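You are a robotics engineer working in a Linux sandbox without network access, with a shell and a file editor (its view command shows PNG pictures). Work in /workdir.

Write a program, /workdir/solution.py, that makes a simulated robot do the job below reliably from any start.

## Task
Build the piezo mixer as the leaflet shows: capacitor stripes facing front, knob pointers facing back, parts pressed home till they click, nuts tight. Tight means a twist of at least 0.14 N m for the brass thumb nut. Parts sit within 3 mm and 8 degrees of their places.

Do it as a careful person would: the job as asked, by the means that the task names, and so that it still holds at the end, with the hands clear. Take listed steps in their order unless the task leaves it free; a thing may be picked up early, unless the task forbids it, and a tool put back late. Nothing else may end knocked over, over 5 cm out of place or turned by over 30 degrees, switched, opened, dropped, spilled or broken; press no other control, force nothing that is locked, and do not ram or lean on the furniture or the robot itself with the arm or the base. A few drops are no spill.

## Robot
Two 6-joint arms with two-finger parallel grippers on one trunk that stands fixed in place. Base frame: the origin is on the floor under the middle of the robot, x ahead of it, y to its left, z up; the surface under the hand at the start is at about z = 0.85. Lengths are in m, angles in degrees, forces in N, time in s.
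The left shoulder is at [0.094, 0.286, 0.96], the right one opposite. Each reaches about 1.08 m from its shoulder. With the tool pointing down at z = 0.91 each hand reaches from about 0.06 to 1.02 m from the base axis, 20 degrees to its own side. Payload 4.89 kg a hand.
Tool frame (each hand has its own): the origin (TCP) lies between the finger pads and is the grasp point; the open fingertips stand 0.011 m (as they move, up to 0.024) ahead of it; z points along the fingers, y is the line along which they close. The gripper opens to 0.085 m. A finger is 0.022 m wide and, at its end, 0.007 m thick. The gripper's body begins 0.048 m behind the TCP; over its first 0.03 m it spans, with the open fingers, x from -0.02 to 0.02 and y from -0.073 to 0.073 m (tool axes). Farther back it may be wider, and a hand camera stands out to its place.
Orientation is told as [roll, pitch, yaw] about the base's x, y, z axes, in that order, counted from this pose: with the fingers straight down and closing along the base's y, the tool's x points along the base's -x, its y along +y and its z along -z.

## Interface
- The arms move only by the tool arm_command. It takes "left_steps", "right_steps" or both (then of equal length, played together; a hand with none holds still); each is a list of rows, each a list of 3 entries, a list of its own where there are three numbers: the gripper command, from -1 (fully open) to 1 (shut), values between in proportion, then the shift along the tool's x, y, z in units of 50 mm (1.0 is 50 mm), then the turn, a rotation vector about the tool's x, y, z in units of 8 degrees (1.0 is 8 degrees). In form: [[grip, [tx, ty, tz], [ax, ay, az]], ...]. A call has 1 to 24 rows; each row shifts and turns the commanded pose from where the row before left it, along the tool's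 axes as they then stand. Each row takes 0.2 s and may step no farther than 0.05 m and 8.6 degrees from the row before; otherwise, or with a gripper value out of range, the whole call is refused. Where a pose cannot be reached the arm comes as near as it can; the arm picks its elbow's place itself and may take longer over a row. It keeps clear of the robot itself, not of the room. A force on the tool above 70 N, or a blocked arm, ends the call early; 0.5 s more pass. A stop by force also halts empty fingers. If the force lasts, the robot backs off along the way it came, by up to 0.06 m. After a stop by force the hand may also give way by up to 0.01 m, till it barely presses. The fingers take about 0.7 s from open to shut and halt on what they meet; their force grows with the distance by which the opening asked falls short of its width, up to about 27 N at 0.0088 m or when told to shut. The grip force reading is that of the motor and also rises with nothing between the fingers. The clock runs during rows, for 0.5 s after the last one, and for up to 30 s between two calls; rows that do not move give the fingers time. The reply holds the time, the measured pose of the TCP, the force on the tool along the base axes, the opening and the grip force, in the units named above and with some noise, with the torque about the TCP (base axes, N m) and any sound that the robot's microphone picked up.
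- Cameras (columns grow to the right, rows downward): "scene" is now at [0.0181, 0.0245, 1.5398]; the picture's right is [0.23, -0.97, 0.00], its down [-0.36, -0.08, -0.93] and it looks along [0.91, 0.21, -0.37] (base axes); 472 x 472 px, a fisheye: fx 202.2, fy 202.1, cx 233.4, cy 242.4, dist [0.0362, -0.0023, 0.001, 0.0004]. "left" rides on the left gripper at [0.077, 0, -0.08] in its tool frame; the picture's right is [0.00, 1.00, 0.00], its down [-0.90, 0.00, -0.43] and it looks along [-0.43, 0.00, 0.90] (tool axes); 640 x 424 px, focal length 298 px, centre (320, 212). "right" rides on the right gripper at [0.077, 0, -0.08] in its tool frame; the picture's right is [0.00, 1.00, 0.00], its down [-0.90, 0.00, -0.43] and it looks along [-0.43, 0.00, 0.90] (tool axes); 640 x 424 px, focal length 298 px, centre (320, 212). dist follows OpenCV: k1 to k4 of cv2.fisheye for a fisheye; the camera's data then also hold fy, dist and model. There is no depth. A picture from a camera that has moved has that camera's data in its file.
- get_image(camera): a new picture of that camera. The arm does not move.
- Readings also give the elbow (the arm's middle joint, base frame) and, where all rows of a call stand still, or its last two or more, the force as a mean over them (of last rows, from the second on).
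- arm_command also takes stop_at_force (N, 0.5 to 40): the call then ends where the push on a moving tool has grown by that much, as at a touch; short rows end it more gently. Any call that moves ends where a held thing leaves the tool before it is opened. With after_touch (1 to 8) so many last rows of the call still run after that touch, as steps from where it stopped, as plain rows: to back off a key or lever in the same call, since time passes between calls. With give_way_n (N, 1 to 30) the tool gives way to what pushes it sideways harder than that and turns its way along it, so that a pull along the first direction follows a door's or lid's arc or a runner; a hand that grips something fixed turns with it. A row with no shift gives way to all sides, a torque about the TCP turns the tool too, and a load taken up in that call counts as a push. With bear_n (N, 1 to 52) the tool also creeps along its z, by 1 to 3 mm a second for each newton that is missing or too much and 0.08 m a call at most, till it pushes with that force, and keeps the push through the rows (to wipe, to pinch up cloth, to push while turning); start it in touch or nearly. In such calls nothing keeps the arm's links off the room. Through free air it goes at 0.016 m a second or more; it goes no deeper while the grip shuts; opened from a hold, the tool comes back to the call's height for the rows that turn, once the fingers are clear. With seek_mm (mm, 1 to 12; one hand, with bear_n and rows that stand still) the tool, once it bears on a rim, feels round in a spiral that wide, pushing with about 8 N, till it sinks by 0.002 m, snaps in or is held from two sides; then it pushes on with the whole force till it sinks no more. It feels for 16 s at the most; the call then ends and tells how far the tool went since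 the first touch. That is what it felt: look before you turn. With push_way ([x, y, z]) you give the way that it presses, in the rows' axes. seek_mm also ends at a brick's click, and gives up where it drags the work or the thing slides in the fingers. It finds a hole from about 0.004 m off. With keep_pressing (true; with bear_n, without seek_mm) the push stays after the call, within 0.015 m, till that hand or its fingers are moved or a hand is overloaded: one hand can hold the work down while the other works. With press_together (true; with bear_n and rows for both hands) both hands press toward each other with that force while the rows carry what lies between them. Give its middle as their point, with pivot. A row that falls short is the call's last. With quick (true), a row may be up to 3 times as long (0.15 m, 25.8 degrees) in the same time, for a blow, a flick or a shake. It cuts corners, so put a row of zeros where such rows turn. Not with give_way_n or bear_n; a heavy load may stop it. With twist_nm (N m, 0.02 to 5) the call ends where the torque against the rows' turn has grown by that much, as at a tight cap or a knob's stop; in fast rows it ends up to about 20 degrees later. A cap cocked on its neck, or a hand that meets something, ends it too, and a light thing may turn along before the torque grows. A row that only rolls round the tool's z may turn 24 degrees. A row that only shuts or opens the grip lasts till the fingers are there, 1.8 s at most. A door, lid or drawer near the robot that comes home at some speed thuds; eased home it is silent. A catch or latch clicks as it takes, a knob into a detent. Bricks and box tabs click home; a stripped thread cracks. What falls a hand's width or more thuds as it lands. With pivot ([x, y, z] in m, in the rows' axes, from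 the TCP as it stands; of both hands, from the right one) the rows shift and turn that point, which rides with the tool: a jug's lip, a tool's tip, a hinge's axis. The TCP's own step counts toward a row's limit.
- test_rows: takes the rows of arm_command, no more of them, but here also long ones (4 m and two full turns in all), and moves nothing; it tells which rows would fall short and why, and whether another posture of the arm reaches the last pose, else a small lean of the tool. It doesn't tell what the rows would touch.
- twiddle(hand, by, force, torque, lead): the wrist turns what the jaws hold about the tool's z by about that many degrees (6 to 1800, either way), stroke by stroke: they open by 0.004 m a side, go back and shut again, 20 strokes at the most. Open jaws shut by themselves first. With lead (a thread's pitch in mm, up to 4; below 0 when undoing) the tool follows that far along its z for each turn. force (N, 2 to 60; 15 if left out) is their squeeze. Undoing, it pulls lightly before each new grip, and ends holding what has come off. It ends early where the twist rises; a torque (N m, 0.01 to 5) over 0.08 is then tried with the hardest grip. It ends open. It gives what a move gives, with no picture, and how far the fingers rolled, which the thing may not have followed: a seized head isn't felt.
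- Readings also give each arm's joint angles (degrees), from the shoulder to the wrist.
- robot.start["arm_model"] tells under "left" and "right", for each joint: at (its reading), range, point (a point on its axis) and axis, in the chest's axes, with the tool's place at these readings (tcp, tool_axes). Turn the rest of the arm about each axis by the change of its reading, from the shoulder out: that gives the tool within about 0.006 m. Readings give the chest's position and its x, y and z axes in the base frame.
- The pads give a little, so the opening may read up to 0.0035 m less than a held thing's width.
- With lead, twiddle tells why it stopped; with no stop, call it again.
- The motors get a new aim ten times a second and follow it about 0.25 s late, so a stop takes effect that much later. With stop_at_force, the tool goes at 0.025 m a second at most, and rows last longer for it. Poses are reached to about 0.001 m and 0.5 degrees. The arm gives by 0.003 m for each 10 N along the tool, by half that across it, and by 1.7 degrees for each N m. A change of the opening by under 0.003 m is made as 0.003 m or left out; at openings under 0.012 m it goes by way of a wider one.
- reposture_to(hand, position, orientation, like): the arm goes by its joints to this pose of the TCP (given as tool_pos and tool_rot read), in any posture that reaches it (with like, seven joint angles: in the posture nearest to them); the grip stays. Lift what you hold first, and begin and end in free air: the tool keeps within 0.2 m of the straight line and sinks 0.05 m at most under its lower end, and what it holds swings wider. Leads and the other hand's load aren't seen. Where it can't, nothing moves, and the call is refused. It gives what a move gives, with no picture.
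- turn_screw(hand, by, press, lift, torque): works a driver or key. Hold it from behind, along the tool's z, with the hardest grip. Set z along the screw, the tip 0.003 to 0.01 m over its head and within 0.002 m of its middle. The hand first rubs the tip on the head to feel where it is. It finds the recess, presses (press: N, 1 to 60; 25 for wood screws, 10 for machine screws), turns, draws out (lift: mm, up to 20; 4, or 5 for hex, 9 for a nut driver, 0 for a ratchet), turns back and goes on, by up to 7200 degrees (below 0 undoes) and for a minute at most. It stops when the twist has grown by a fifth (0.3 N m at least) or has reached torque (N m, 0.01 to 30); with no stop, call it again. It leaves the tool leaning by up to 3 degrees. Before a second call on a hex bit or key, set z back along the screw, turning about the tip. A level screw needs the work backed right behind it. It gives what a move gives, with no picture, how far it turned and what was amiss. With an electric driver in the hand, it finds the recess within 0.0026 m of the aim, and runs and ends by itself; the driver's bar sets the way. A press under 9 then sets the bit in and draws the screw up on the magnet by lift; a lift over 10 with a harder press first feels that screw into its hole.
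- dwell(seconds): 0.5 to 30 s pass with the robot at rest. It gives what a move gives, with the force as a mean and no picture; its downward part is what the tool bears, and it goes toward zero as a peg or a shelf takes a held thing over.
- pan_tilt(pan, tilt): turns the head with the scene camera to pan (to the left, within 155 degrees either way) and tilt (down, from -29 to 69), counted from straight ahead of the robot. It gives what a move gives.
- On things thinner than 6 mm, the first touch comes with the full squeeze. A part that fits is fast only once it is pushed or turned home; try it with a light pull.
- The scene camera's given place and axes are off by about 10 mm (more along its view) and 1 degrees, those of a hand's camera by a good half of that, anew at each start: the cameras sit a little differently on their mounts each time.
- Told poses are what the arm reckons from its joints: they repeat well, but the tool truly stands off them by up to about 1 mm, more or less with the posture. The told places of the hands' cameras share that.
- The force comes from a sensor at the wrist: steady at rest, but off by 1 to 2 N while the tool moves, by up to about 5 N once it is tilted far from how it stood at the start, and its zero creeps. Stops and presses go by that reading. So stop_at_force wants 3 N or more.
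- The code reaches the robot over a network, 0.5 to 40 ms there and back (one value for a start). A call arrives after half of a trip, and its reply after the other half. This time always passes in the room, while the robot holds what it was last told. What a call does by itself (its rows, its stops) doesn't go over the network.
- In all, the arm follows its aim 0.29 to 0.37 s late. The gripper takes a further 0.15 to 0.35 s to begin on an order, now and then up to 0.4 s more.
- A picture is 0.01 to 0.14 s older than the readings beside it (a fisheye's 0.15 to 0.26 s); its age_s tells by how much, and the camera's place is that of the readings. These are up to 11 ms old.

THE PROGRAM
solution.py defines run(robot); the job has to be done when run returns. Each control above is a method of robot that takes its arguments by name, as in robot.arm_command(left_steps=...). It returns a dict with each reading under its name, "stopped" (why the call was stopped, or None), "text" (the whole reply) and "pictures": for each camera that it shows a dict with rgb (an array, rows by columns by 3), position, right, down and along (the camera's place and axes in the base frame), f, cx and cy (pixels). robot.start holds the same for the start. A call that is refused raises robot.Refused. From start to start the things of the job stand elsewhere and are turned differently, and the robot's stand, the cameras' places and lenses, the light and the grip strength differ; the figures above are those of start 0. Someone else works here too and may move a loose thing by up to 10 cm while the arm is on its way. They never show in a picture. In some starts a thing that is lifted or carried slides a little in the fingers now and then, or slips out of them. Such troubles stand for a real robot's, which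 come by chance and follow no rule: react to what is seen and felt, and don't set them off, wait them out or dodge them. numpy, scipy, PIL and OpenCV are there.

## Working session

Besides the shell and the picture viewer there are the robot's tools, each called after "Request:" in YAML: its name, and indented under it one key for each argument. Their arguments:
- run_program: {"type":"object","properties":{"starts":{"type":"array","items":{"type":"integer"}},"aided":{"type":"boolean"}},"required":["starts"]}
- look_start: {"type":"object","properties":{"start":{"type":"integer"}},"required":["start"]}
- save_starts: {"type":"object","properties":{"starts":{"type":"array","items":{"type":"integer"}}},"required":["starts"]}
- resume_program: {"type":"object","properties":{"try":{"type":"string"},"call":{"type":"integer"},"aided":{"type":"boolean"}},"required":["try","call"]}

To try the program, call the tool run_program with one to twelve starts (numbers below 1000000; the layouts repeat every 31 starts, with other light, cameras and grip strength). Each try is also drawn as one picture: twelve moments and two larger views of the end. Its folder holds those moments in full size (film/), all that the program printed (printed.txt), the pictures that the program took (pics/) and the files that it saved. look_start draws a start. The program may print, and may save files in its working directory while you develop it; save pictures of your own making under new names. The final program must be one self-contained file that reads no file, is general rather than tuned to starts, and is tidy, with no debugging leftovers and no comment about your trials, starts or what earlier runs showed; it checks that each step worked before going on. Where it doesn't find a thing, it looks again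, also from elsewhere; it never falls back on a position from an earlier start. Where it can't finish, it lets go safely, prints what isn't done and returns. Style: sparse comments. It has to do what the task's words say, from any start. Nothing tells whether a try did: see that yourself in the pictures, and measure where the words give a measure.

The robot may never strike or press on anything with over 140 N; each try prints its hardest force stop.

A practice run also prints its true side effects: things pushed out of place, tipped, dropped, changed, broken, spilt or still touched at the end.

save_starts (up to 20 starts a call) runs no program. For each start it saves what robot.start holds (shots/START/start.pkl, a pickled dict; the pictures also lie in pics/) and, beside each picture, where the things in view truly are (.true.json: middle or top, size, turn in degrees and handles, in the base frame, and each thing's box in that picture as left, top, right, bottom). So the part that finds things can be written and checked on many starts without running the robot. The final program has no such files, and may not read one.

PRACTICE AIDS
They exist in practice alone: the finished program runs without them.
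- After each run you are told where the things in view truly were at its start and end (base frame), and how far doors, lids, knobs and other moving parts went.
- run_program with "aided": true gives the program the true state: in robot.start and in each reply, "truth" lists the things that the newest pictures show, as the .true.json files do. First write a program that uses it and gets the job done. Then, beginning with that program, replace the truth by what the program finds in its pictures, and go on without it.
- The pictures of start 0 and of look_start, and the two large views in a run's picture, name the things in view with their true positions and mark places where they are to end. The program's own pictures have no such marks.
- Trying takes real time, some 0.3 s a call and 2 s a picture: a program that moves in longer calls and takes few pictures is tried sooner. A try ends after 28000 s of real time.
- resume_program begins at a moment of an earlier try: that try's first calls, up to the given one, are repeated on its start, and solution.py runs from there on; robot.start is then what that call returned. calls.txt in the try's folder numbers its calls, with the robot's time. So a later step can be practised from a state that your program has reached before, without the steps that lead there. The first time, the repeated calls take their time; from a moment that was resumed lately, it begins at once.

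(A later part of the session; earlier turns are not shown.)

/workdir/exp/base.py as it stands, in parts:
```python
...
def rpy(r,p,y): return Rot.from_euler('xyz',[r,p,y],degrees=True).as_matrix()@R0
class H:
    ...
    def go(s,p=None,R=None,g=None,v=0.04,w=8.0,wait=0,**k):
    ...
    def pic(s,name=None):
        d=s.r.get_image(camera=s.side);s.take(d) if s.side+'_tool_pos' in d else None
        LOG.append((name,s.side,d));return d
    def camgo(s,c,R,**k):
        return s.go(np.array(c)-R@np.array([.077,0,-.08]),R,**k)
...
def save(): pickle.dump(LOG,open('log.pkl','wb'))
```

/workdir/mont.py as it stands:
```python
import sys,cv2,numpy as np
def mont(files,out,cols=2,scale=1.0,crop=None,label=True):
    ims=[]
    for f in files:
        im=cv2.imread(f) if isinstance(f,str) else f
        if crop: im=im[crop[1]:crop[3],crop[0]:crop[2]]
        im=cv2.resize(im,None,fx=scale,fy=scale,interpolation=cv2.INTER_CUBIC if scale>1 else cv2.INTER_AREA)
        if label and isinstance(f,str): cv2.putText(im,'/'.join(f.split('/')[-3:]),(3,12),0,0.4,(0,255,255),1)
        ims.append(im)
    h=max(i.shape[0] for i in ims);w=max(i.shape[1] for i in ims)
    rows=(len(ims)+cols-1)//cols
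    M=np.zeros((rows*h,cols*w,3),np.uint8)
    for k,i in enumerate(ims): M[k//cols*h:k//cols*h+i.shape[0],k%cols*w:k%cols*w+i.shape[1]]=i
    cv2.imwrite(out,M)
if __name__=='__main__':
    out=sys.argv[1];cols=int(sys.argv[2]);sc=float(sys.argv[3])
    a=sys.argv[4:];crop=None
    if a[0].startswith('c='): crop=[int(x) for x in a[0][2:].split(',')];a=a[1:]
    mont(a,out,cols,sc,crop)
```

```bash
cd /workdir; ls -R runs/003_start0 | head -60; cut -c1-420 runs/003_start0/printed.txt; cat runs/003_start0/calls.txt | cut -c1-200 | head; python3 mont.py tmp/a.png 3 1 runs/003_start0/pics/*left.png
```

```text
runs/003_start0:
calls.txt
film
film.png
log.pkl
pics
printed.txt
solution.py

runs/003_start0/film:
00_0s.png
01_0s.png
02_6s.png
03_6s.png
04_6s.png
05_11s.png
06_11s.png
07_16s.png
08_16s.png
09_16s.png
10_16s.png
11_16s.png

runs/003_start0/pics:
000_left.json
000_left.png
000_right.json
000_right.png
000_scene.json
000_scene.png
003_left.json
003_left.png
006_left.json
006_left.png
008_left.json
008_left.png
010_left.json
010_left.png
012_left.json
012_left.png
015_left.json
015_left.png
017_left.json
017_left.png
019_left.json
019_left.png
['Refused', 'start']
go right [ 0.45 -0.25  1.2 ] err [0.  0.6 0.2] [ 0.3 -0.  -0. ] w 0.0852 F [-0.2  0.2 -0.3] t 1.9 None [] [5.2, -11.2, 0.0, 91.6, 80.4, 89.8, 5.2]
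go left [0.6  0.25 1.15] err [-0.8 -0.6 -0.6] [ 0.2 -0.  -0. ] w 0.0852 F [-0.5  1.   0.8] t 3.6 None [] [3.9, 7.9, 0.0, 80.6, 88.3, 90.2, 3.9]
0.9312160015106201 dict_keys(['stopped', 'text', 'taken', 'truth', 'pictures']) taken
go left [0.8  0.25 1.13] err [-0.8 -0.2 -0.2] [-0.1  0.1 -0. ] w 0.0852 F [1.  0.9 0.6] t 5.5 None [] [3.3, 21.3, 0.0, 78.4, 129.6, 91.6, 2.9]
go left [0.9  0.32 1.1 ] err [-0.4 -0.1  0.9] [-0.1  0.1 -0.1] w 0.0852 F [1.5 0.4 0.5] t 7.0 None [] [-2.9, 31.6, 0.0, 73.1, 144.5, 88.0, -2.2]
go left [0.9  0.22 1.1 ] err [-0.5 -0.2  0. ] [-0.   0.1  0.1] w 0.0852 F [1.6 0.5 0.5] t 8.4 None [] [5.5, 34.6, 0.0, 68.4, 142.8, 93.5, 4.3]
go left [0.9  0.12 1.1 ] err [-0.6 -0.1  0.1] [0.  0.1 0. ] w 0.0852 F [2.1 0.5 0.3] t 9.7 None [] [13.4, 39.6, 0.0, 59.9, 138.6, 98.6, 10.3]
go left [0.88 0.12 1.  ] err [ 0.   0.  -0.3] [ 0.2 -0.2  0. ] w 0.0852 F [1.9 0.9 0.9] t 11.0 None [] [13.5, 41.6, 0.0, 68.9, 144.9, 97.8, 11.0]
go left [0.88 0.22 1.  ] err [-0.2  0.3  0.2] [ 0.1 -0.1  0.1] w 0.0852 F [1.4 0.6 0. ] t 12.5 None [] [5.5, 37.1, 0.0, 76.8, 148.8, 93.3, 4.5]
go left [0.88 0.32 1.  ] err [ 0.3  0.1 -0.3] [ 0.1 -0.1 -0. ] w 0.0852 F [1.8 0.2 0.3] t 13.8 None [] [-2.9, 34.4, 0.0, 81.3, 150.8, 88.4, -2.4]
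{'stopped': None, 'text': 'left hand would fall short: row 2 (row 2: joint 3 at its end (1 is at the shoulder); short by 0.578 m and 0.0 degrees; no clear posture reaches the last pose from here)', 'left hand would fall short': 'row 2 (row 2: joint 3 at its end (1 is at the shoulder); short by 0.578 m and 0.0 degrees; no clear posture reaches the last pose from here)', 'truth': [{'name': 'mixer chassis', 'centre': [0
go left [0.6  0.25 1.15] err [-0.5  0.2 -0.6] [ 0.2 -0.3  0.1] w 0.0852 F [ 0.5  0.8 -0.1] t 16.4 None [] [3.9, 7.7, 0.0, 80.9, 88.9, 90.2, 3.9]
1 1.9 s arm_command
2 3.6 s arm_command
3 3.6 s get_image
4 5.5 s arm_command
5 5.5 s get_image
6 7.0 s arm_command
7 7.1 s get_image
8 8.4 s arm_command
9 8.4 s get_image
10 9.7 s arm_command
```

View /workdir/tmp/a.png

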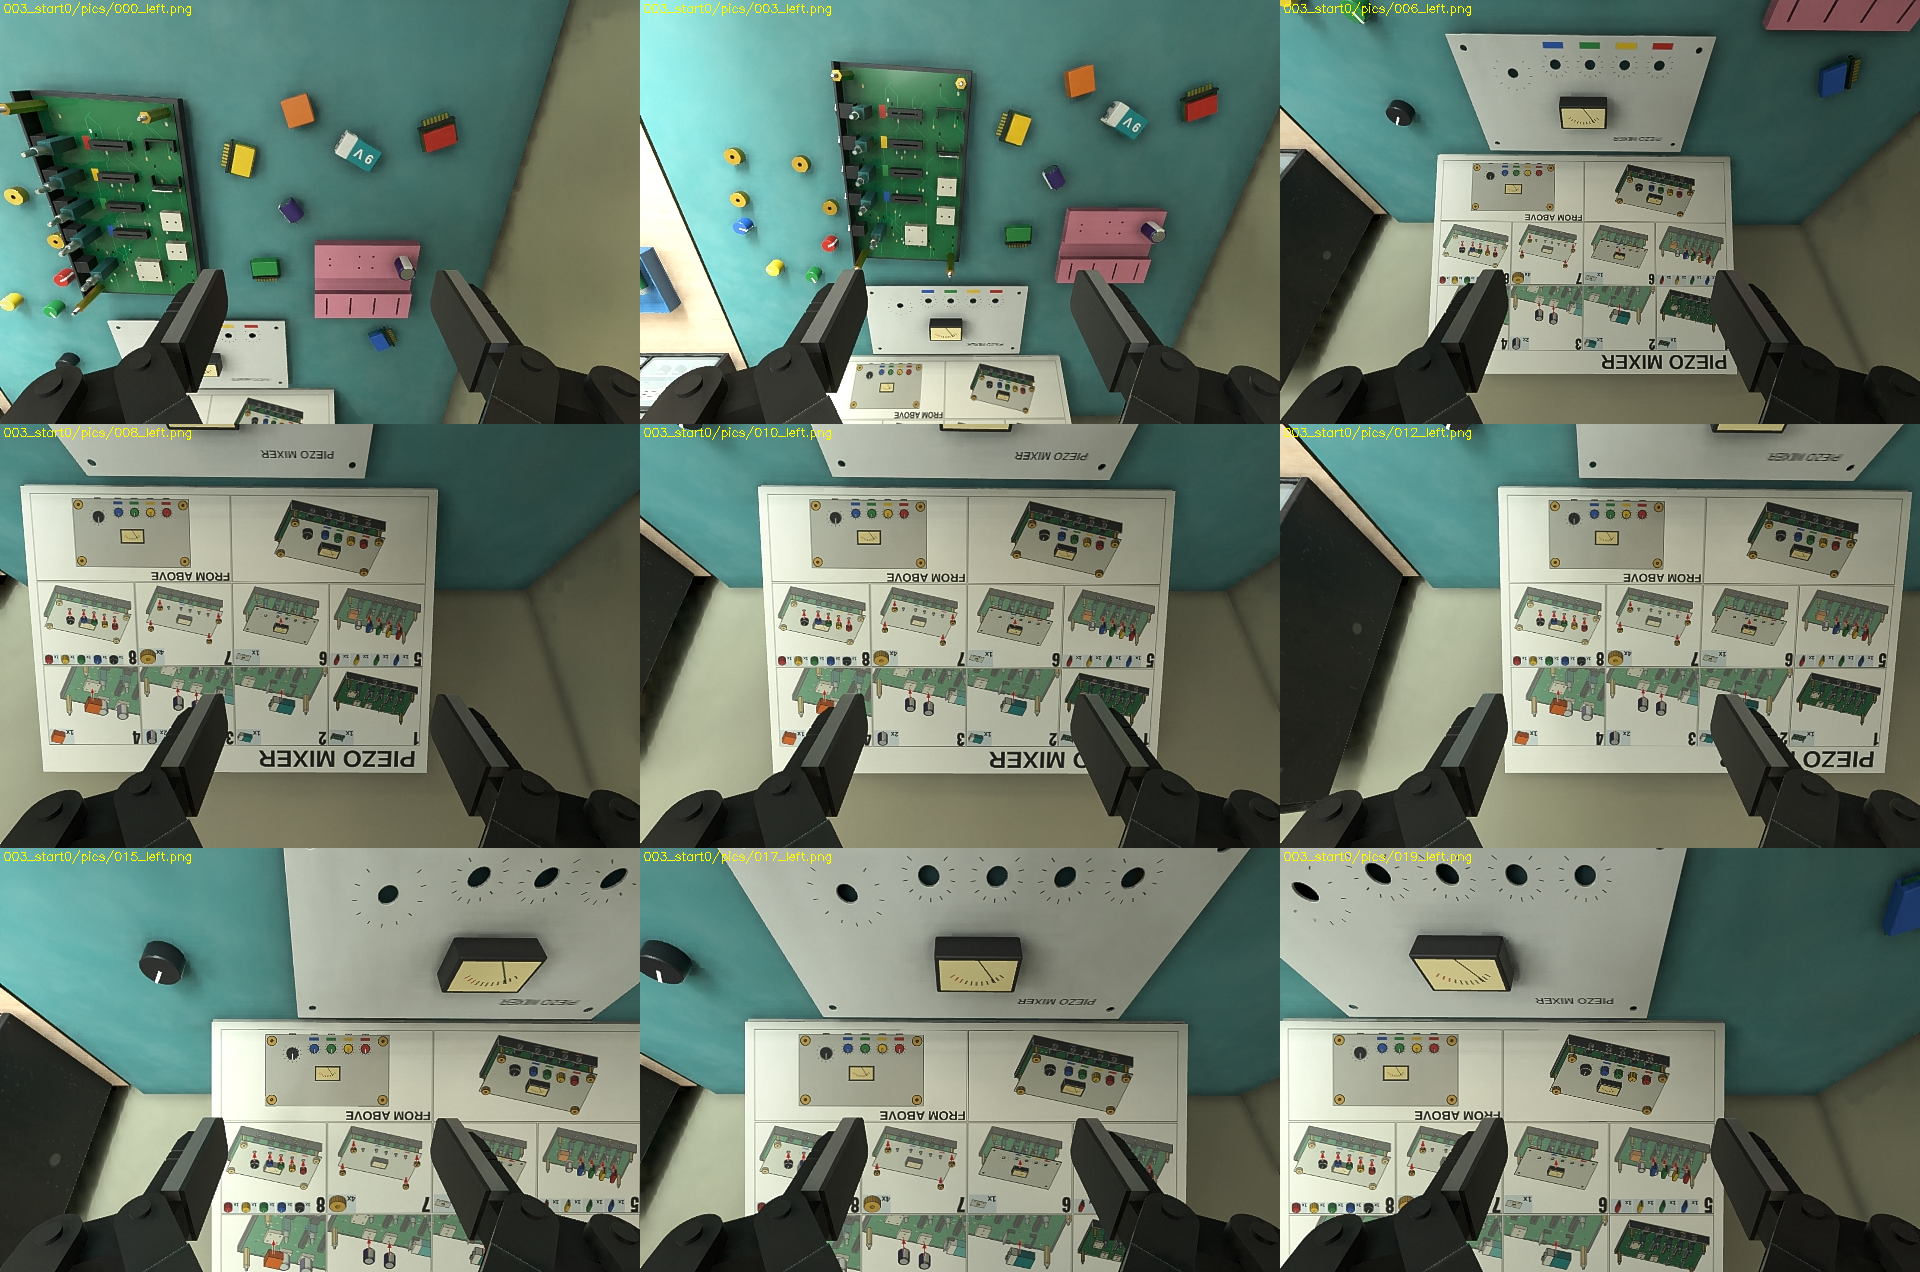

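```bash
cd /workdir; cat > exp/e2.py <<'E'
CA=np.array([-.43,0,.9]);CA/=np.linalg.norm(CA)
def view(h,t,dist,yaw,tilt,name):
    # camera axis through t; tilt = camera axis from the vertical
    R=rpy(0,25.4-tilt,yaw)
    c=np.array(t)-dist*(R@CA)
    h.camgo(c,R,wait=2);h.pic(name)
def run(robot):
    L=H(robot,'left');R=H(robot,'right')
    R.go([0.45,-0.3,1.2])
    L.go([0.8,0.25,1.15],rpy(0,-35,0))
    for y,x,z in ((0.27,1.115,1.06),(0.17,1.115,1.06),(0.12,1.115,1.06),(0.36,1.075,0.985),(0.1,1.075,0.985)):
        view(L,[x,y,z],0.15,0,60,'leaf')
    L.go([0.75,0.25,1.1],rpy(0,0,0))
    C=np.array([0.643,0.18,0.87])
    for yaw in (0,45,90,130,90,0,-45,-90,-130):
        view(L,C,0.27,yaw,10,'ch')
        if abs(yaw)<100: view(L,C,0.27,yaw,45,'ch')
    for yaw in (-90,0,90):
        for dx in (-0.08,0,0.08):
            view(L,C+[dx,0.0,0],0.19,yaw,20,'chn')
    L.go([0.6,0.3,1.1],rpy(0,0,0))
    P={'bat':[0.571,0.449,0.859],'cap':[0.647,0.375,0.861],'mod':[0.528,0.385,0.862],'yel':[0.582,0.313,0.856],'foam':[0.74,0.47,0.87]}
    for n,p in P.items():
        for yaw,tilt in ((0,5),(0,50),(-70,45),(60,40)):
            if n in('yel','cap') and yaw==60: tilt=25
            view(L,p,0.165,yaw,tilt,n)
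    L.go([0.6,0.45,1.15],rpy(0,0,0))
    R.go([0.6,-0.05,1.1])
    for n,p in {'nut':[0.65,-0.045,0.855],'knob':[0.77,-0.03,0.858],'blk':[0.919,0.002,0.858]}.items():
        for yaw,tilt in ((0,5),(0,50),(60,45),(-30,30)):
            view(R,p,0.16,yaw,tilt,n)
    R.go([0.8,0.1,1.1],rpy(0,0,0))
    for yaw,tilt,d in ((0,5,.26),(0,30,.26),(70,30,.25),(70,60,.25)):
        view(R,[0.899,0.227,0.865],d,yaw,tilt,'panel')
    R.go([0.6,-0.1,1.15],rpy(0,0,0))
    for g in (-1,-0.5,0,0.25,0.5,0.75,1):
        R.go(g=g,wait=3);R.pic('g');print(R.d['text'])
    save()
E
cat exp/base.py exp/e2.py > solution.py
```

```text
(no output)
```

Request:
run_program:
  starts: [0]

```text
start 0: the program ran to its end; ended at 196 s after 154 calls; force stops 0; side effects: none; picture: runs/004_start0/film.png
truly, at the start (base frame, m): mixer chassis middle [0.643, 0.18, 0.887], turned -3.0 degrees; mixer panel middle [0.899, 0.227, 0.872], turned -90.0 degrees; block battery middle [0.571, 0.449, 0.859], turned -119.0 degrees; purple capacitor middle [0.719, 0.518, 0.873], turned -90.0 degrees; purple capacitor middle [0.647, 0.375, 0.861], turned 18.0 degrees; orange output module middle [0.528, 0.385, 0.862], turned -73.0 degrees; red channel card middle [0.55, 0.538, 0.856], turned -160.0 degrees; yellow channel card middle [0.582, 0.313, 0.856], turned -106.0 degrees; green channel card middle [0.739, 0.335, 0.856], turned 3.0 degrees; blue channel card middle [0.868, 0.509, 0.856], turned 119.0 degrees; brass thumb nut middle [0.63, 0.041, 0.855], turned 75.0 degrees; brass thumb nut middle [0.62, -0.042, 0.855], turned -121.0 degrees; brass thumb nut middle [0.692, 0.069, 0.855], turned -129.0 degrees; brass thumb nut middle [0.68, -0.054, 0.855], turned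 -77.0 degrees; red level knob middle [0.75, 0.059, 0.858], turned 28.0 degrees; yellow level knob middle [0.793, -0.032, 0.858], turned 167.0 degrees
truly, at the end (base frame, m): mixer chassis middle [0.643, 0.18, 0.887], turned -3.0 degrees; mixer panel middle [0.899, 0.227, 0.872], turned -90.0 degrees; block battery middle [0.571, 0.449, 0.859], turned -119.0 degrees; purple capacitor middle [0.719, 0.518, 0.873], turned -90.0 degrees; orange output module middle [0.528, 0.385, 0.862], turned -73.0 degrees; red channel card middle [0.55, 0.538, 0.856], turned -160.0 degrees; yellow channel card middle [0.582, 0.313, 0.856], turned -106.0 degrees; green channel card middle [0.739, 0.335, 0.856], turned 3.0 degrees; blue channel card middle [0.868, 0.509, 0.856], turned 119.0 degrees; brass thumb nut middle [0.63, 0.041, 0.855], turned 75.0 degrees; brass thumb nut middle [0.62, -0.042, 0.855], turned -121.0 degrees; brass thumb nut middle [0.692, 0.069, 0.855], turned -129.0 degrees; brass thumb nut middle [0.68, -0.054, 0.855], turned -77.0 degrees; red level knob middle [0.75, 0.059, 0.858], turned 28.0 degrees; yellow level knob middle [0.793, -0.032, 0.858], turned 167.0 degrees; green level knob middle [0.805, 0.023, 0.858], turned -68.0 degrees
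truly, parts that move: bottom left small parts cabinet drawer slides from 0 (shut) to 125 (open) mm: 0 at the start, 0 to 0 on the way, 0 at the end
force: [0.72, -0.51, -0.28]
right_torque: [0.05, 0.02, 0.03]
right_gripper_width: 0.0211
right_gripper_force: 0.1
right_joint angles: [54.9, -3.8, 0.0, 123.9, 129.0, 120.3, 70.3]
right_elbow: [0.038, -0.4391, 1.384]
right joints allow a turn about the tool's z of: [100.0, -240.0]
chest position: [0.0, -0.0, 0.9598]
chest axes: [[1.0, 0.0, 0.0], [0.0, 1.0, 0.0], [0.0, 0.0, 1.0]]
head pan, tilt: [13.3, 21.5]
stops so far: 3
go right [ 0.6  -0.1   1.15] err [-295.9   48.3 -153.6] [ -6.2 -30.9 -17.3] w 0.01 F [ 0.3 -0.8 -0.3] t 194.4 None [] [54.9, -3.8, 0.0, 123.9, 129.0, 120.3, 70.3]
time: 194.4
left_tool_pos: [0.6003, 0.4504, 1.1495]
left_tool_rot: [-0.1, 0.3, 0.4]
left_force: [0.1, 0.2, 0.0]
left_mean force: [0.26, 0.15, 0.14]
left_torque: [-0.03, 0.02, 0.0]
left_gripper_width: 0.0852
left_gripper_force: 0.0
left_joint angles: [-17.6, 4.6, 0.0, 84.2, 88.4, 90.0, -17.1]
left_elbow: [0.094, 0.4239, 1.3838]
right_tool_pos: [0.3041, -0.0517, 0.9964]
right_tool_rot: [-1.5, -31.4, -17.3]
right_force: [0.3, -0.8, -0.3]
right_mean force: [0.71, -0.46, -0.25]
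right_torque: [0.06, -0.05, 0.06]
right_gripper_width: 0.01
right_gripper_force: 0.0
right_joint angles: [54.9, -3.8, 0.0, 123.9, 129.0, 120.3, 70.3]
right_elbow: [0.038, -0.4391, 1.384]
right joints allow a turn about the tool's z of: [100.0, -240.0]
chest position: [0.0, -0.0, 0.9598]
chest axes: [[1.0, 0.0, 0.0], [0.0, 1.0, 0.0], [0.0, 0.0, 1.0]]
head pan, tilt: [13.3, 21.5]
stops so far: 3
go right [ 0.6  -0.1   1.15] err [-295.9   48.3 -153.6] [ -6.2 -30.9 -17.3] w 0.0 F [ 0.7 -0.1 -0.2] t 196.3 None [] [54.9, -3.8, 0.0, 123.9, 129.0, 120.3, 70.3]
time: 196.3
left_tool_pos: [0.6003, 0.4504, 1.1495]
left_tool_rot: [-0.1, 0.3, 0.4]
left_force: [0.4, -0.1, 0.2]
left_mean force: [0.23, 0.12, 0.19]
left_torque: [0.01, 0.06, 0.0]
left_gripper_width: 0.0852
left_gripper_force: 0.2
left_joint angles: [-17.6, 4.6, 0.0, 84.2, 88.4, 90.0, -17.1]
left_elbow: [0.094, 0.4239, 1.3838]
right_tool_pos: [0.3041, -0.0517, 0.9964]
right_tool_rot: [-1.5, -31.4, -17.3]
right_force: [0.7, -0.1, -0.2]
right_mean force: [0.73, -0.48, -0.25]
right_torque: [-0.02, 0.0, 0.01]
right_gripper_width: 0.0
right_gripper_force: 20.6
right_joint angles: [54.9, -3.8, 0.0, 123.9, 129.0, 120.3, 70.3]
right_elbow: [0.038, -0.4391, 1.384]
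right joints allow a turn about the tool's z of: [100.0, -240.0]
chest position: [0.0, -0.0, 0.9598]
chest axes: [[1.0, 0.0, 0.0], [0.0, 1.0, 0.0], [0.0, 0.0, 1.0]]
head pan, tilt: [13.3, 21.5]
stops so far: 3
```

```bash
cd /workdir; grep '^go' runs/004_start0/printed.txt | grep -v None | cut -c1-330;  grep '^go' runs/004_start0/printed.txt | tail -12 | cut -c1-170; cat > ld.py <<'E'
import pickle,numpy as np,cv2
def load(run):
    L=pickle.load(open(f'/workdir/runs/{run}/log.pkl','rb'))
    return [(n,s,d['pictures'][s]) for n,s,d in L]
def bgr(p): return np.ascontiguousarray(p['rgb'][:,:,::-1])
E
python3 - <<'E'
from ld import *
from mont import mont
L=load('004_start0')
mont([bgr(p)[::-1,::-1][100:] for n,s,p in L if n=='leaf'],'tmp/a.png',2,1.4)
mont([bgr(p) for n,s,p in L if n=='chn'],'tmp/b.png',3,1)
print([(i,n) for i,(n,s,p) in enumerate(L)])
E
```

```text
go left [0.6005 0.449  0.9215] err [-60.8  44.6  75.9] [-0.3 -9.3 -0.1] w 0.0852 F [0.4 0.4 0.1] t 78.5 stopped in row 6 (left hand): the arm was blocked (forearm on something outside); the commanded pose is now the measured one [] [-22.6, 6.2, 0.0, 103.1, 99.0, 94.1, -22.5]
go left [0.565  0.4655 0.9259] err [-7.1 -7.1 -0.9] [-0.9 -1.5 21.4] w 0.0852 F [0.9 0.1 0.6] t 82.8 stopped in row 8 (left hand): the arm was blocked (forearm on something outside); the commanded pose is now the measured one [] [-30.4, 2.9, 0.0, 125.3, 133.3, 69.5, -78.3]
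go left [0.734  0.4865 0.9369] err [-13.3 -14.1  -2.9] [-2.4 -3.8 53.1] w 0.0852 F [1.4 0.5 0.4] t 131.0 stopped in row 4 (left hand): the arm was blocked (forearm on something outside); the commanded pose is now the measured one [] [-21.4, 20.5, 0.0, 106.6, 146.6, 76.1, -36.0]
go right [0.92   0.227  1.0221] err [-190.2  -72.9   24.4] [ -6.2 -31.  -17.2] w 0.0852 F [-0.4 -0.2  0.5] t 173.7 None [] [34.5, 65.3, 0.0, 4.5, 75.5, 99.5, 51.9]
go right [0.8516 0.227  1.0163] err [-174.6  -56.   -10.6] [ -6.1 -30.8 -17.4] w 0.0852 F [ 1.1 -1.4 -0.2] t 175.7 None [] [43.3, 47.1, 0.0, 54.5, 119.7, 121.6, 55.9]
go right [0.8845 0.1872 1.0076] err [-189.1  -63.8    9.1] [ -6.1 -30.9 -17.3] w 0.0852 F [ 0.5 -0.4 -0.3] t 178.6 None [] [38.3, 41.1, 0.0, 63.5, 127.1, 114.8, -20.2]
go right [0.8621 0.1255 0.9674] err [-184.5  -62.8    4.3] [ -6.1 -30.9 -17.4] w 0.0852 F [ 1.8 -0.2 -0.2] t 180.6 None [] [29.9, 34.4, 0.0, 99.1, 185.6, 95.4, -34.7]
go right [ 0.6  -0.1   1.15] err [-295.7   48.2 -153.6] [ -6.  -31.2 -17.2] w 0.0852 F [ 0.4 -0.6 -0.4] t 183.3 None [] [55.0, -3.9, 0.0, 124.1, 129.4, 120.4, 70.2]
go right [ 0.6  -0.1   1.15] err [-295.9   48.3 -153.6] [ -6.2 -30.9 -17.3] w 0.0852 F [ 0.6 -0.2 -0.3] t 184.8 None [] [54.9, -3.8, 0.0, 123.9, 129.0, 120.3, 70.3]
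go right [ 0.6  -0.1   1.15] err [-295.9   48.3 -153.6] [ -6.2 -30.9 -17.3] w 0.064 F [ 0.8 -0.8 -0.1] t 186.7 None [] [54.9, -3.8, 0.0, 123.9, 129.0, 120.3, 70.3]
go right [ 0.6  -0.1   1.15] err [-295.9   48.3 -153.6] [ -6.2 -30.9 -17.3] w 0.042 F [ 0.9 -0.3 -0.3] t 188.6 None [] [54.9, -3.8, 0.0, 123.9, 129.0, 120.3, 70.3]
go right [ 0.6  -0.1   1.15] err [-295.9   48.3 -153.6] [ -6.2 -30.9 -17.3] w 0.0319 F [ 0.6 -0.7 -0.4] t 190.5 None [] [54.9, -3.8, 0.0, 123.9, 129.0, 120.3, 70.3]
go right [ 0.6  -0.1   1.15] err [-295.9   48.3 -153.6] [ -6.2 -30.9 -17.3] w 0.0211 F [ 0.8 -0.6 -0.2] t 192.5 None [] [54.9, -3.8, 0.0, 123.9, 129.0, 120.3, 70.3]
go right [ 0.6  -0.1   1.15] err [-295.9   48.3 -153.6] [ -6.2 -30.9 -17.3] w 0.01 F [ 0.3 -0.8 -0.3] t 194.4 None [] [54.9, -3.8, 0.0, 123.9, 129.0, 120.3, 70.3]
go right [ 0.6  -0.1   1.15] err [-295.9   48.3 -153.6] [ -6.2 -30.9 -17.3] w 0.0 F [ 0.7 -0.1 -0.2] t 196.3 None [] [54.9, -3.8, 0.0, 123.9, 129.0, 120.3, 70.3]
[(0, 'leaf'), (1, 'leaf'), (2, 'leaf'), (3, 'leaf'), (4, 'leaf'), (5, 'ch'), (6, 'ch'), (7, 'ch'), (8, 'ch'), (9, 'ch'), (10, 'ch'), (11, 'ch'), (12, 'ch'), (13, 'ch'), (14, 'ch'), (15, 'ch'), (16, 'ch'), (17, 'ch'), (18, 'ch'), (19, 'ch'), (20, 'ch'), (21, 'chn'), (22, 'chn'), (23, 'chn'), (24, 'chn'), (25, 'chn'), (26, 'chn'), (27, 'chn'), (28, 'chn'), (29, 'chn'), (30, 'bat'), (31, 'bat'), (32, 'bat'), (33, 'bat'), (34, 'cap'), (35, 'cap'), (36, 'cap'), (37, 'cap'), (38, 'mod'), (39, 'mod'), (40, 'mod'), (41, 'mod'), (42, 'yel'), (43, 'yel'), (44, 'yel'), (45, 'yel'), (46, 'foam'), (47, 'foam'), (48, 'foam'), (49, 'foam'), (50, 'nut'), (51, 'nut'), (52, 'nut'), (53, 'nut'), (54, 'knob'), (55, 'knob'), (56, 'knob'), (57, 'knob'), (58, 'blk'), (59, 'blk'), (60, 'blk'), (61, 'blk'), (62, 'panel'), (63, 'panel'),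 (64, 'panel'), (65, 'panel'), (66, 'g'), (67, 'g'), (68, 'g'), (69, 'g'), (70, 'g'), (71, 'g'), (72, 'g')]
```

View /workdir/tmp/a.png

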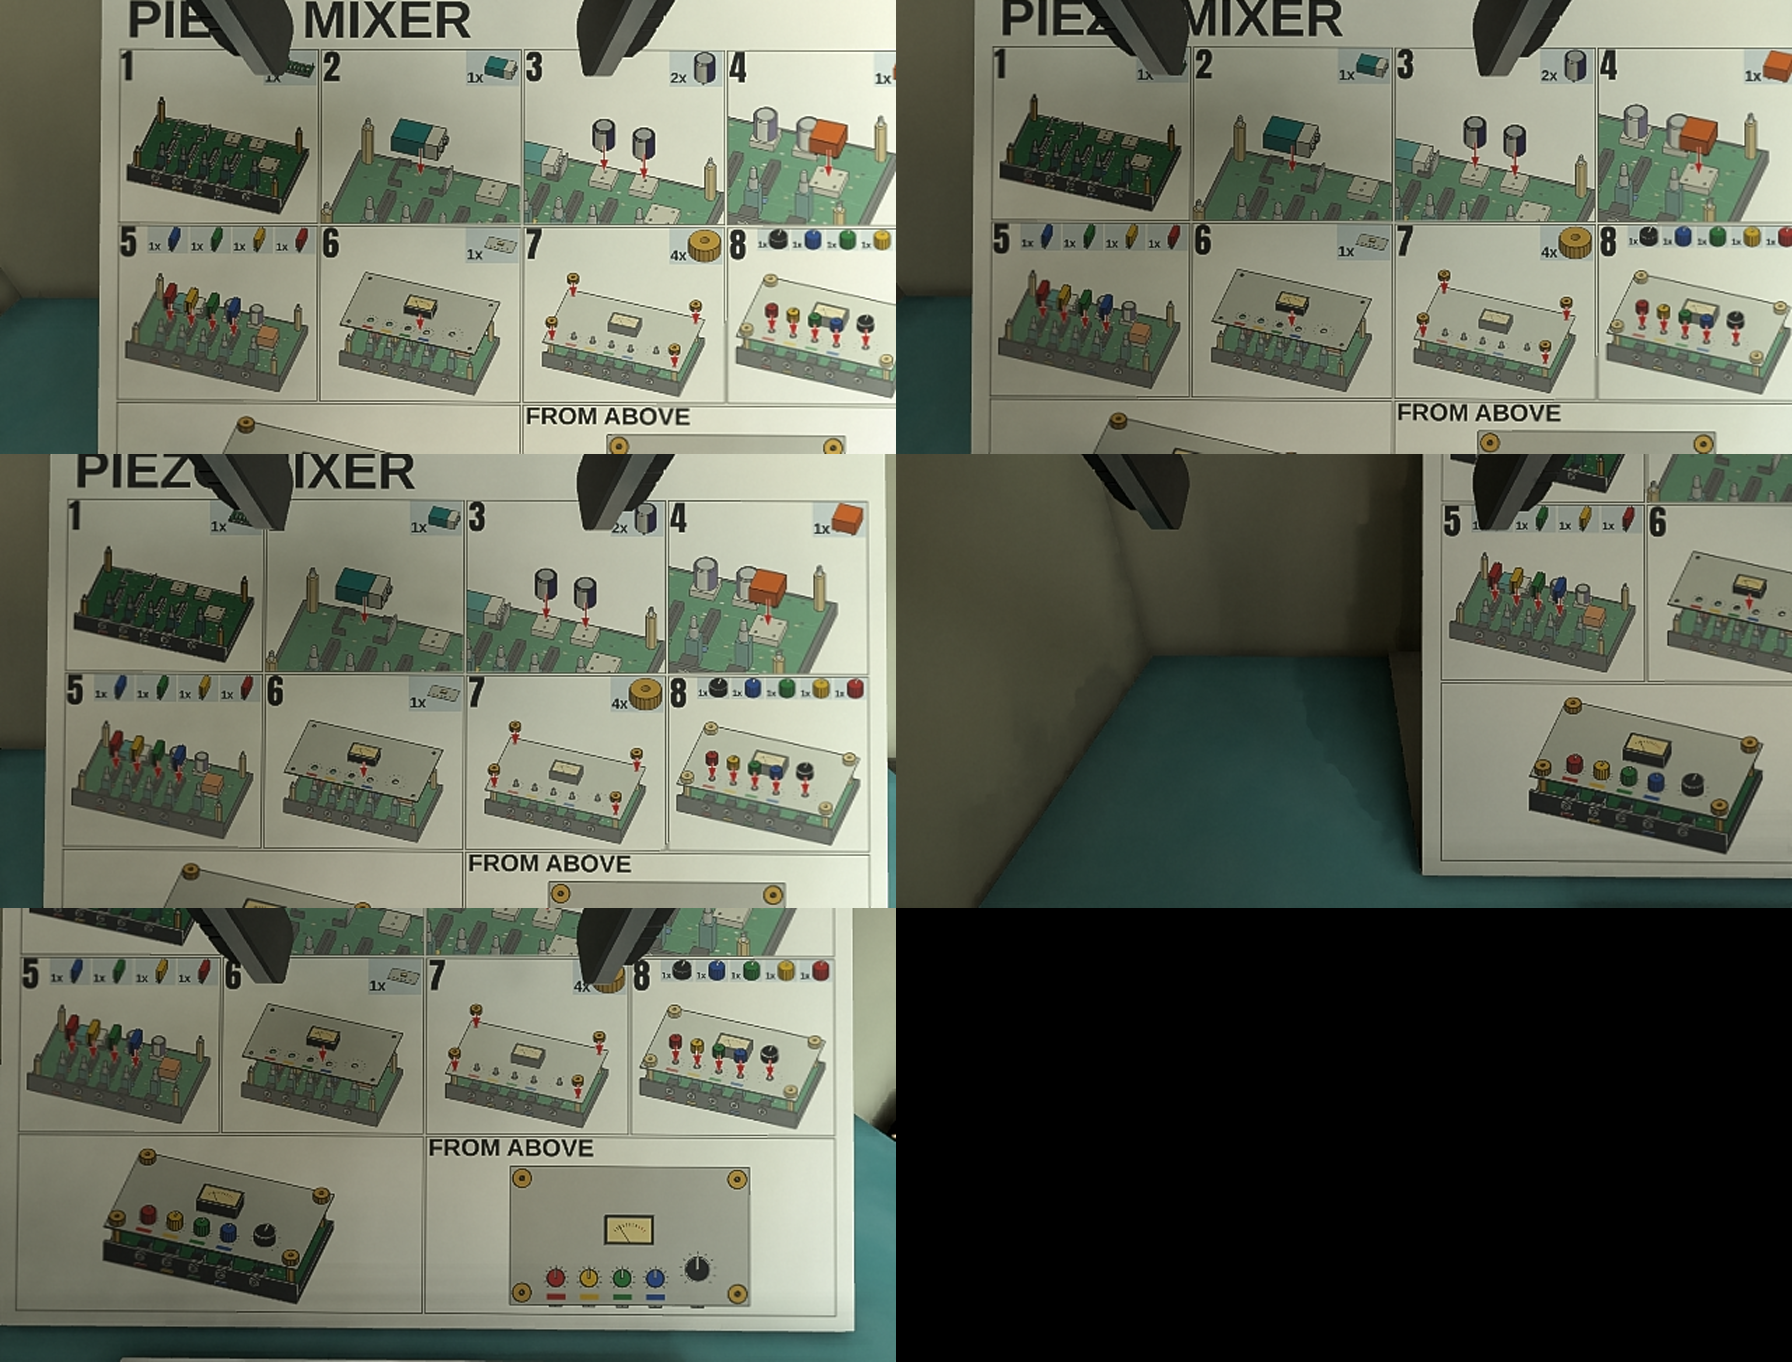

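View /workdir/tmp/b.png

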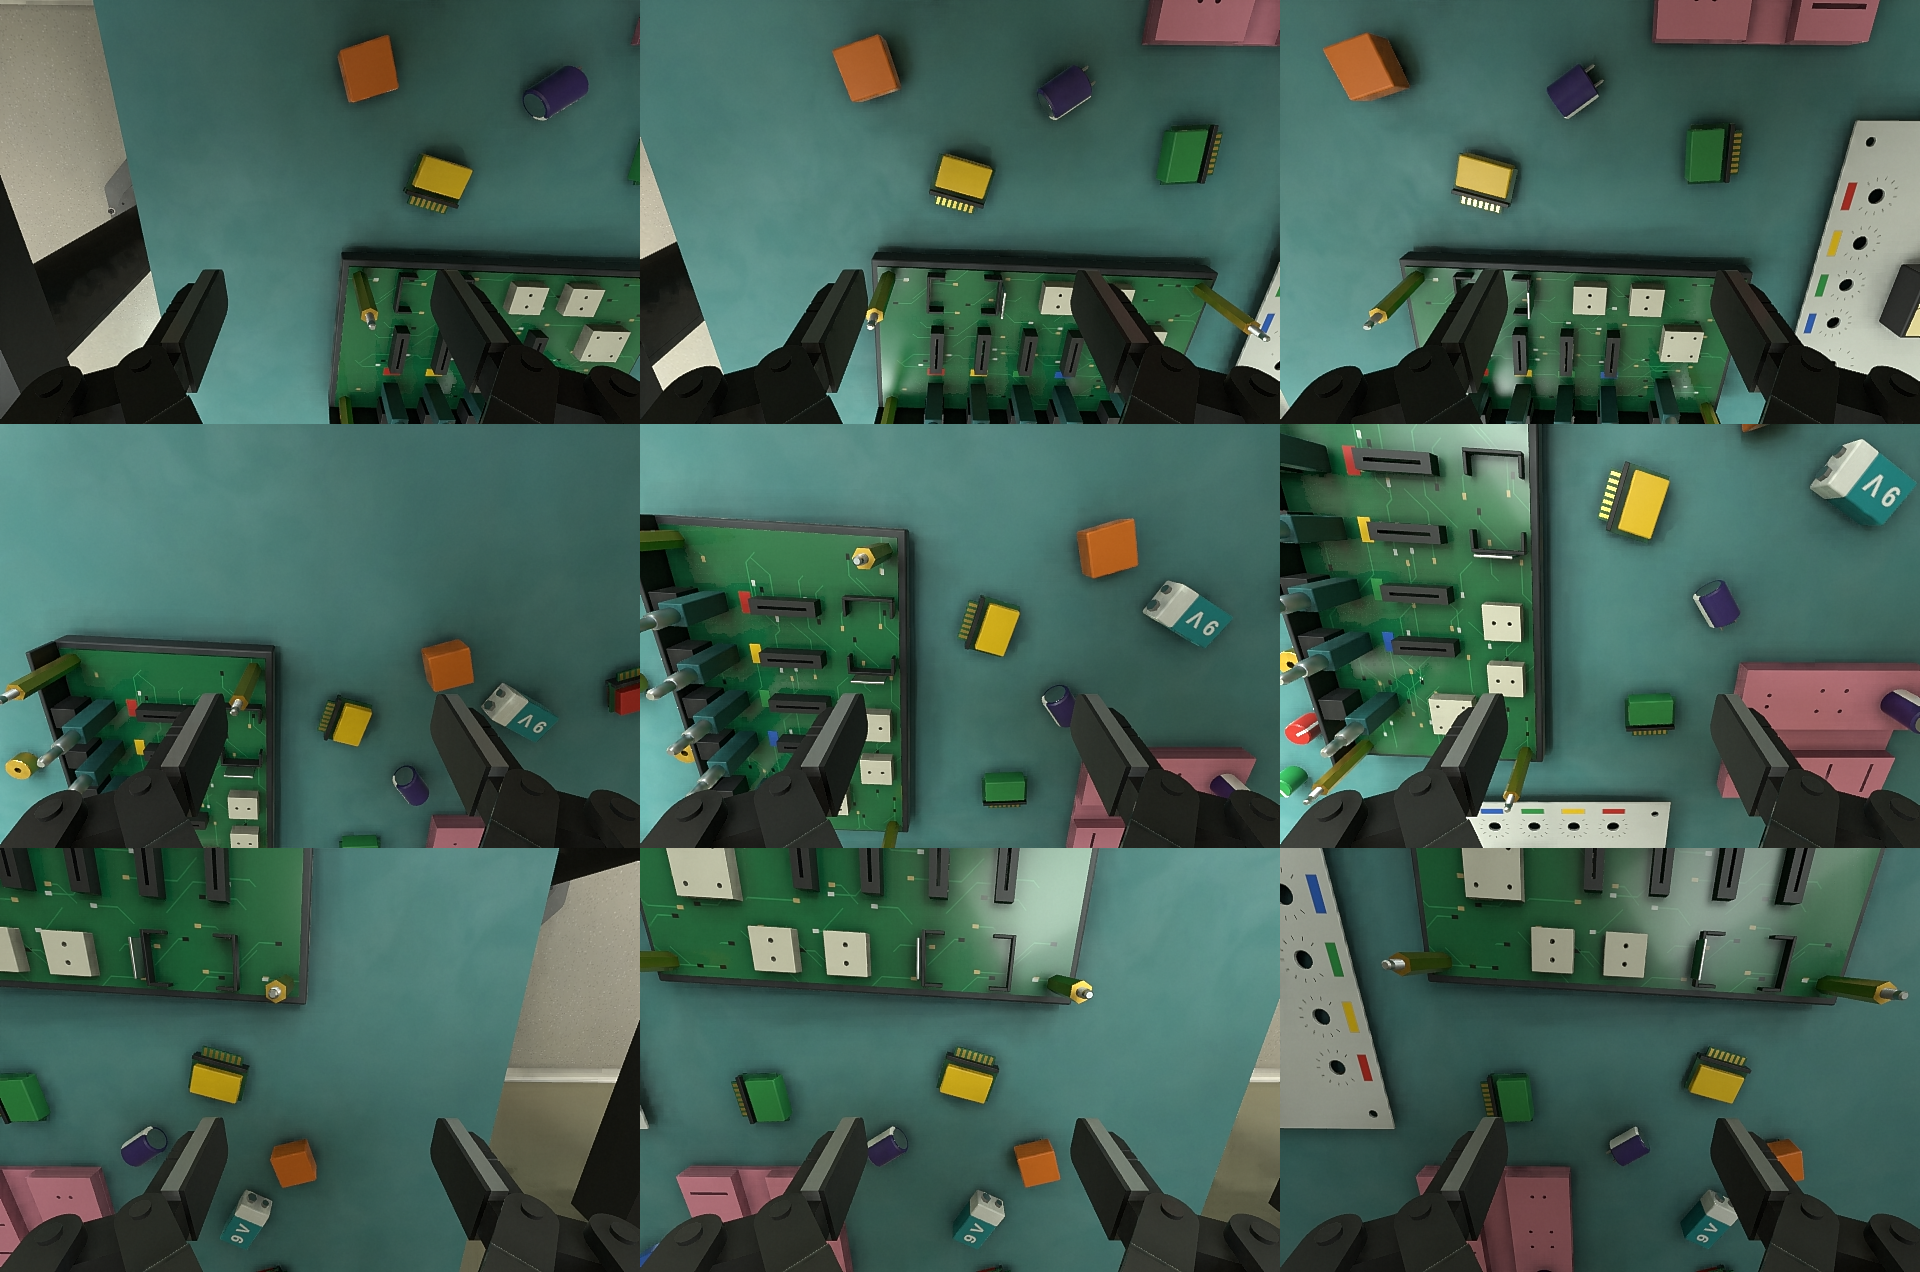

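```bash
cd /workdir; python3 - <<'E'
from ld import *
from mont import mont
L=load('004_start0')
def crop(i,P,r=60):
    p=L[i][2];d=np.array(P)-p['position'];z=d@p['along']
    u=p['cx']+p['f']*(d@p['right'])/z;v=p['cy']+p['f']*(d@p['down'])/z
    return cv2.getRectSubPix(bgr(p),(2*r,2*r),(u,v))
P={'bat':[0.571,0.449,0.859],'cap':[0.647,0.375,0.861],'mod':[0.528,0.385,0.862],'yel':[0.582,0.313,0.856]}
ims=[crop(i,P[L[i][0]]) for i in range(30,46)]
ims+=[crop(i,[0.719,0.518,0.873]) for i in (46,47,48,49)]
ims+=[crop(i,[0.68,-0.054,0.855],60) for i in (50,51)]+[crop(i,[0.793,-0.032,0.858],60) for i in (54,55)]
mont(ims,'tmp/a.png',6,2.7)
E
```

```text
(no output)
```

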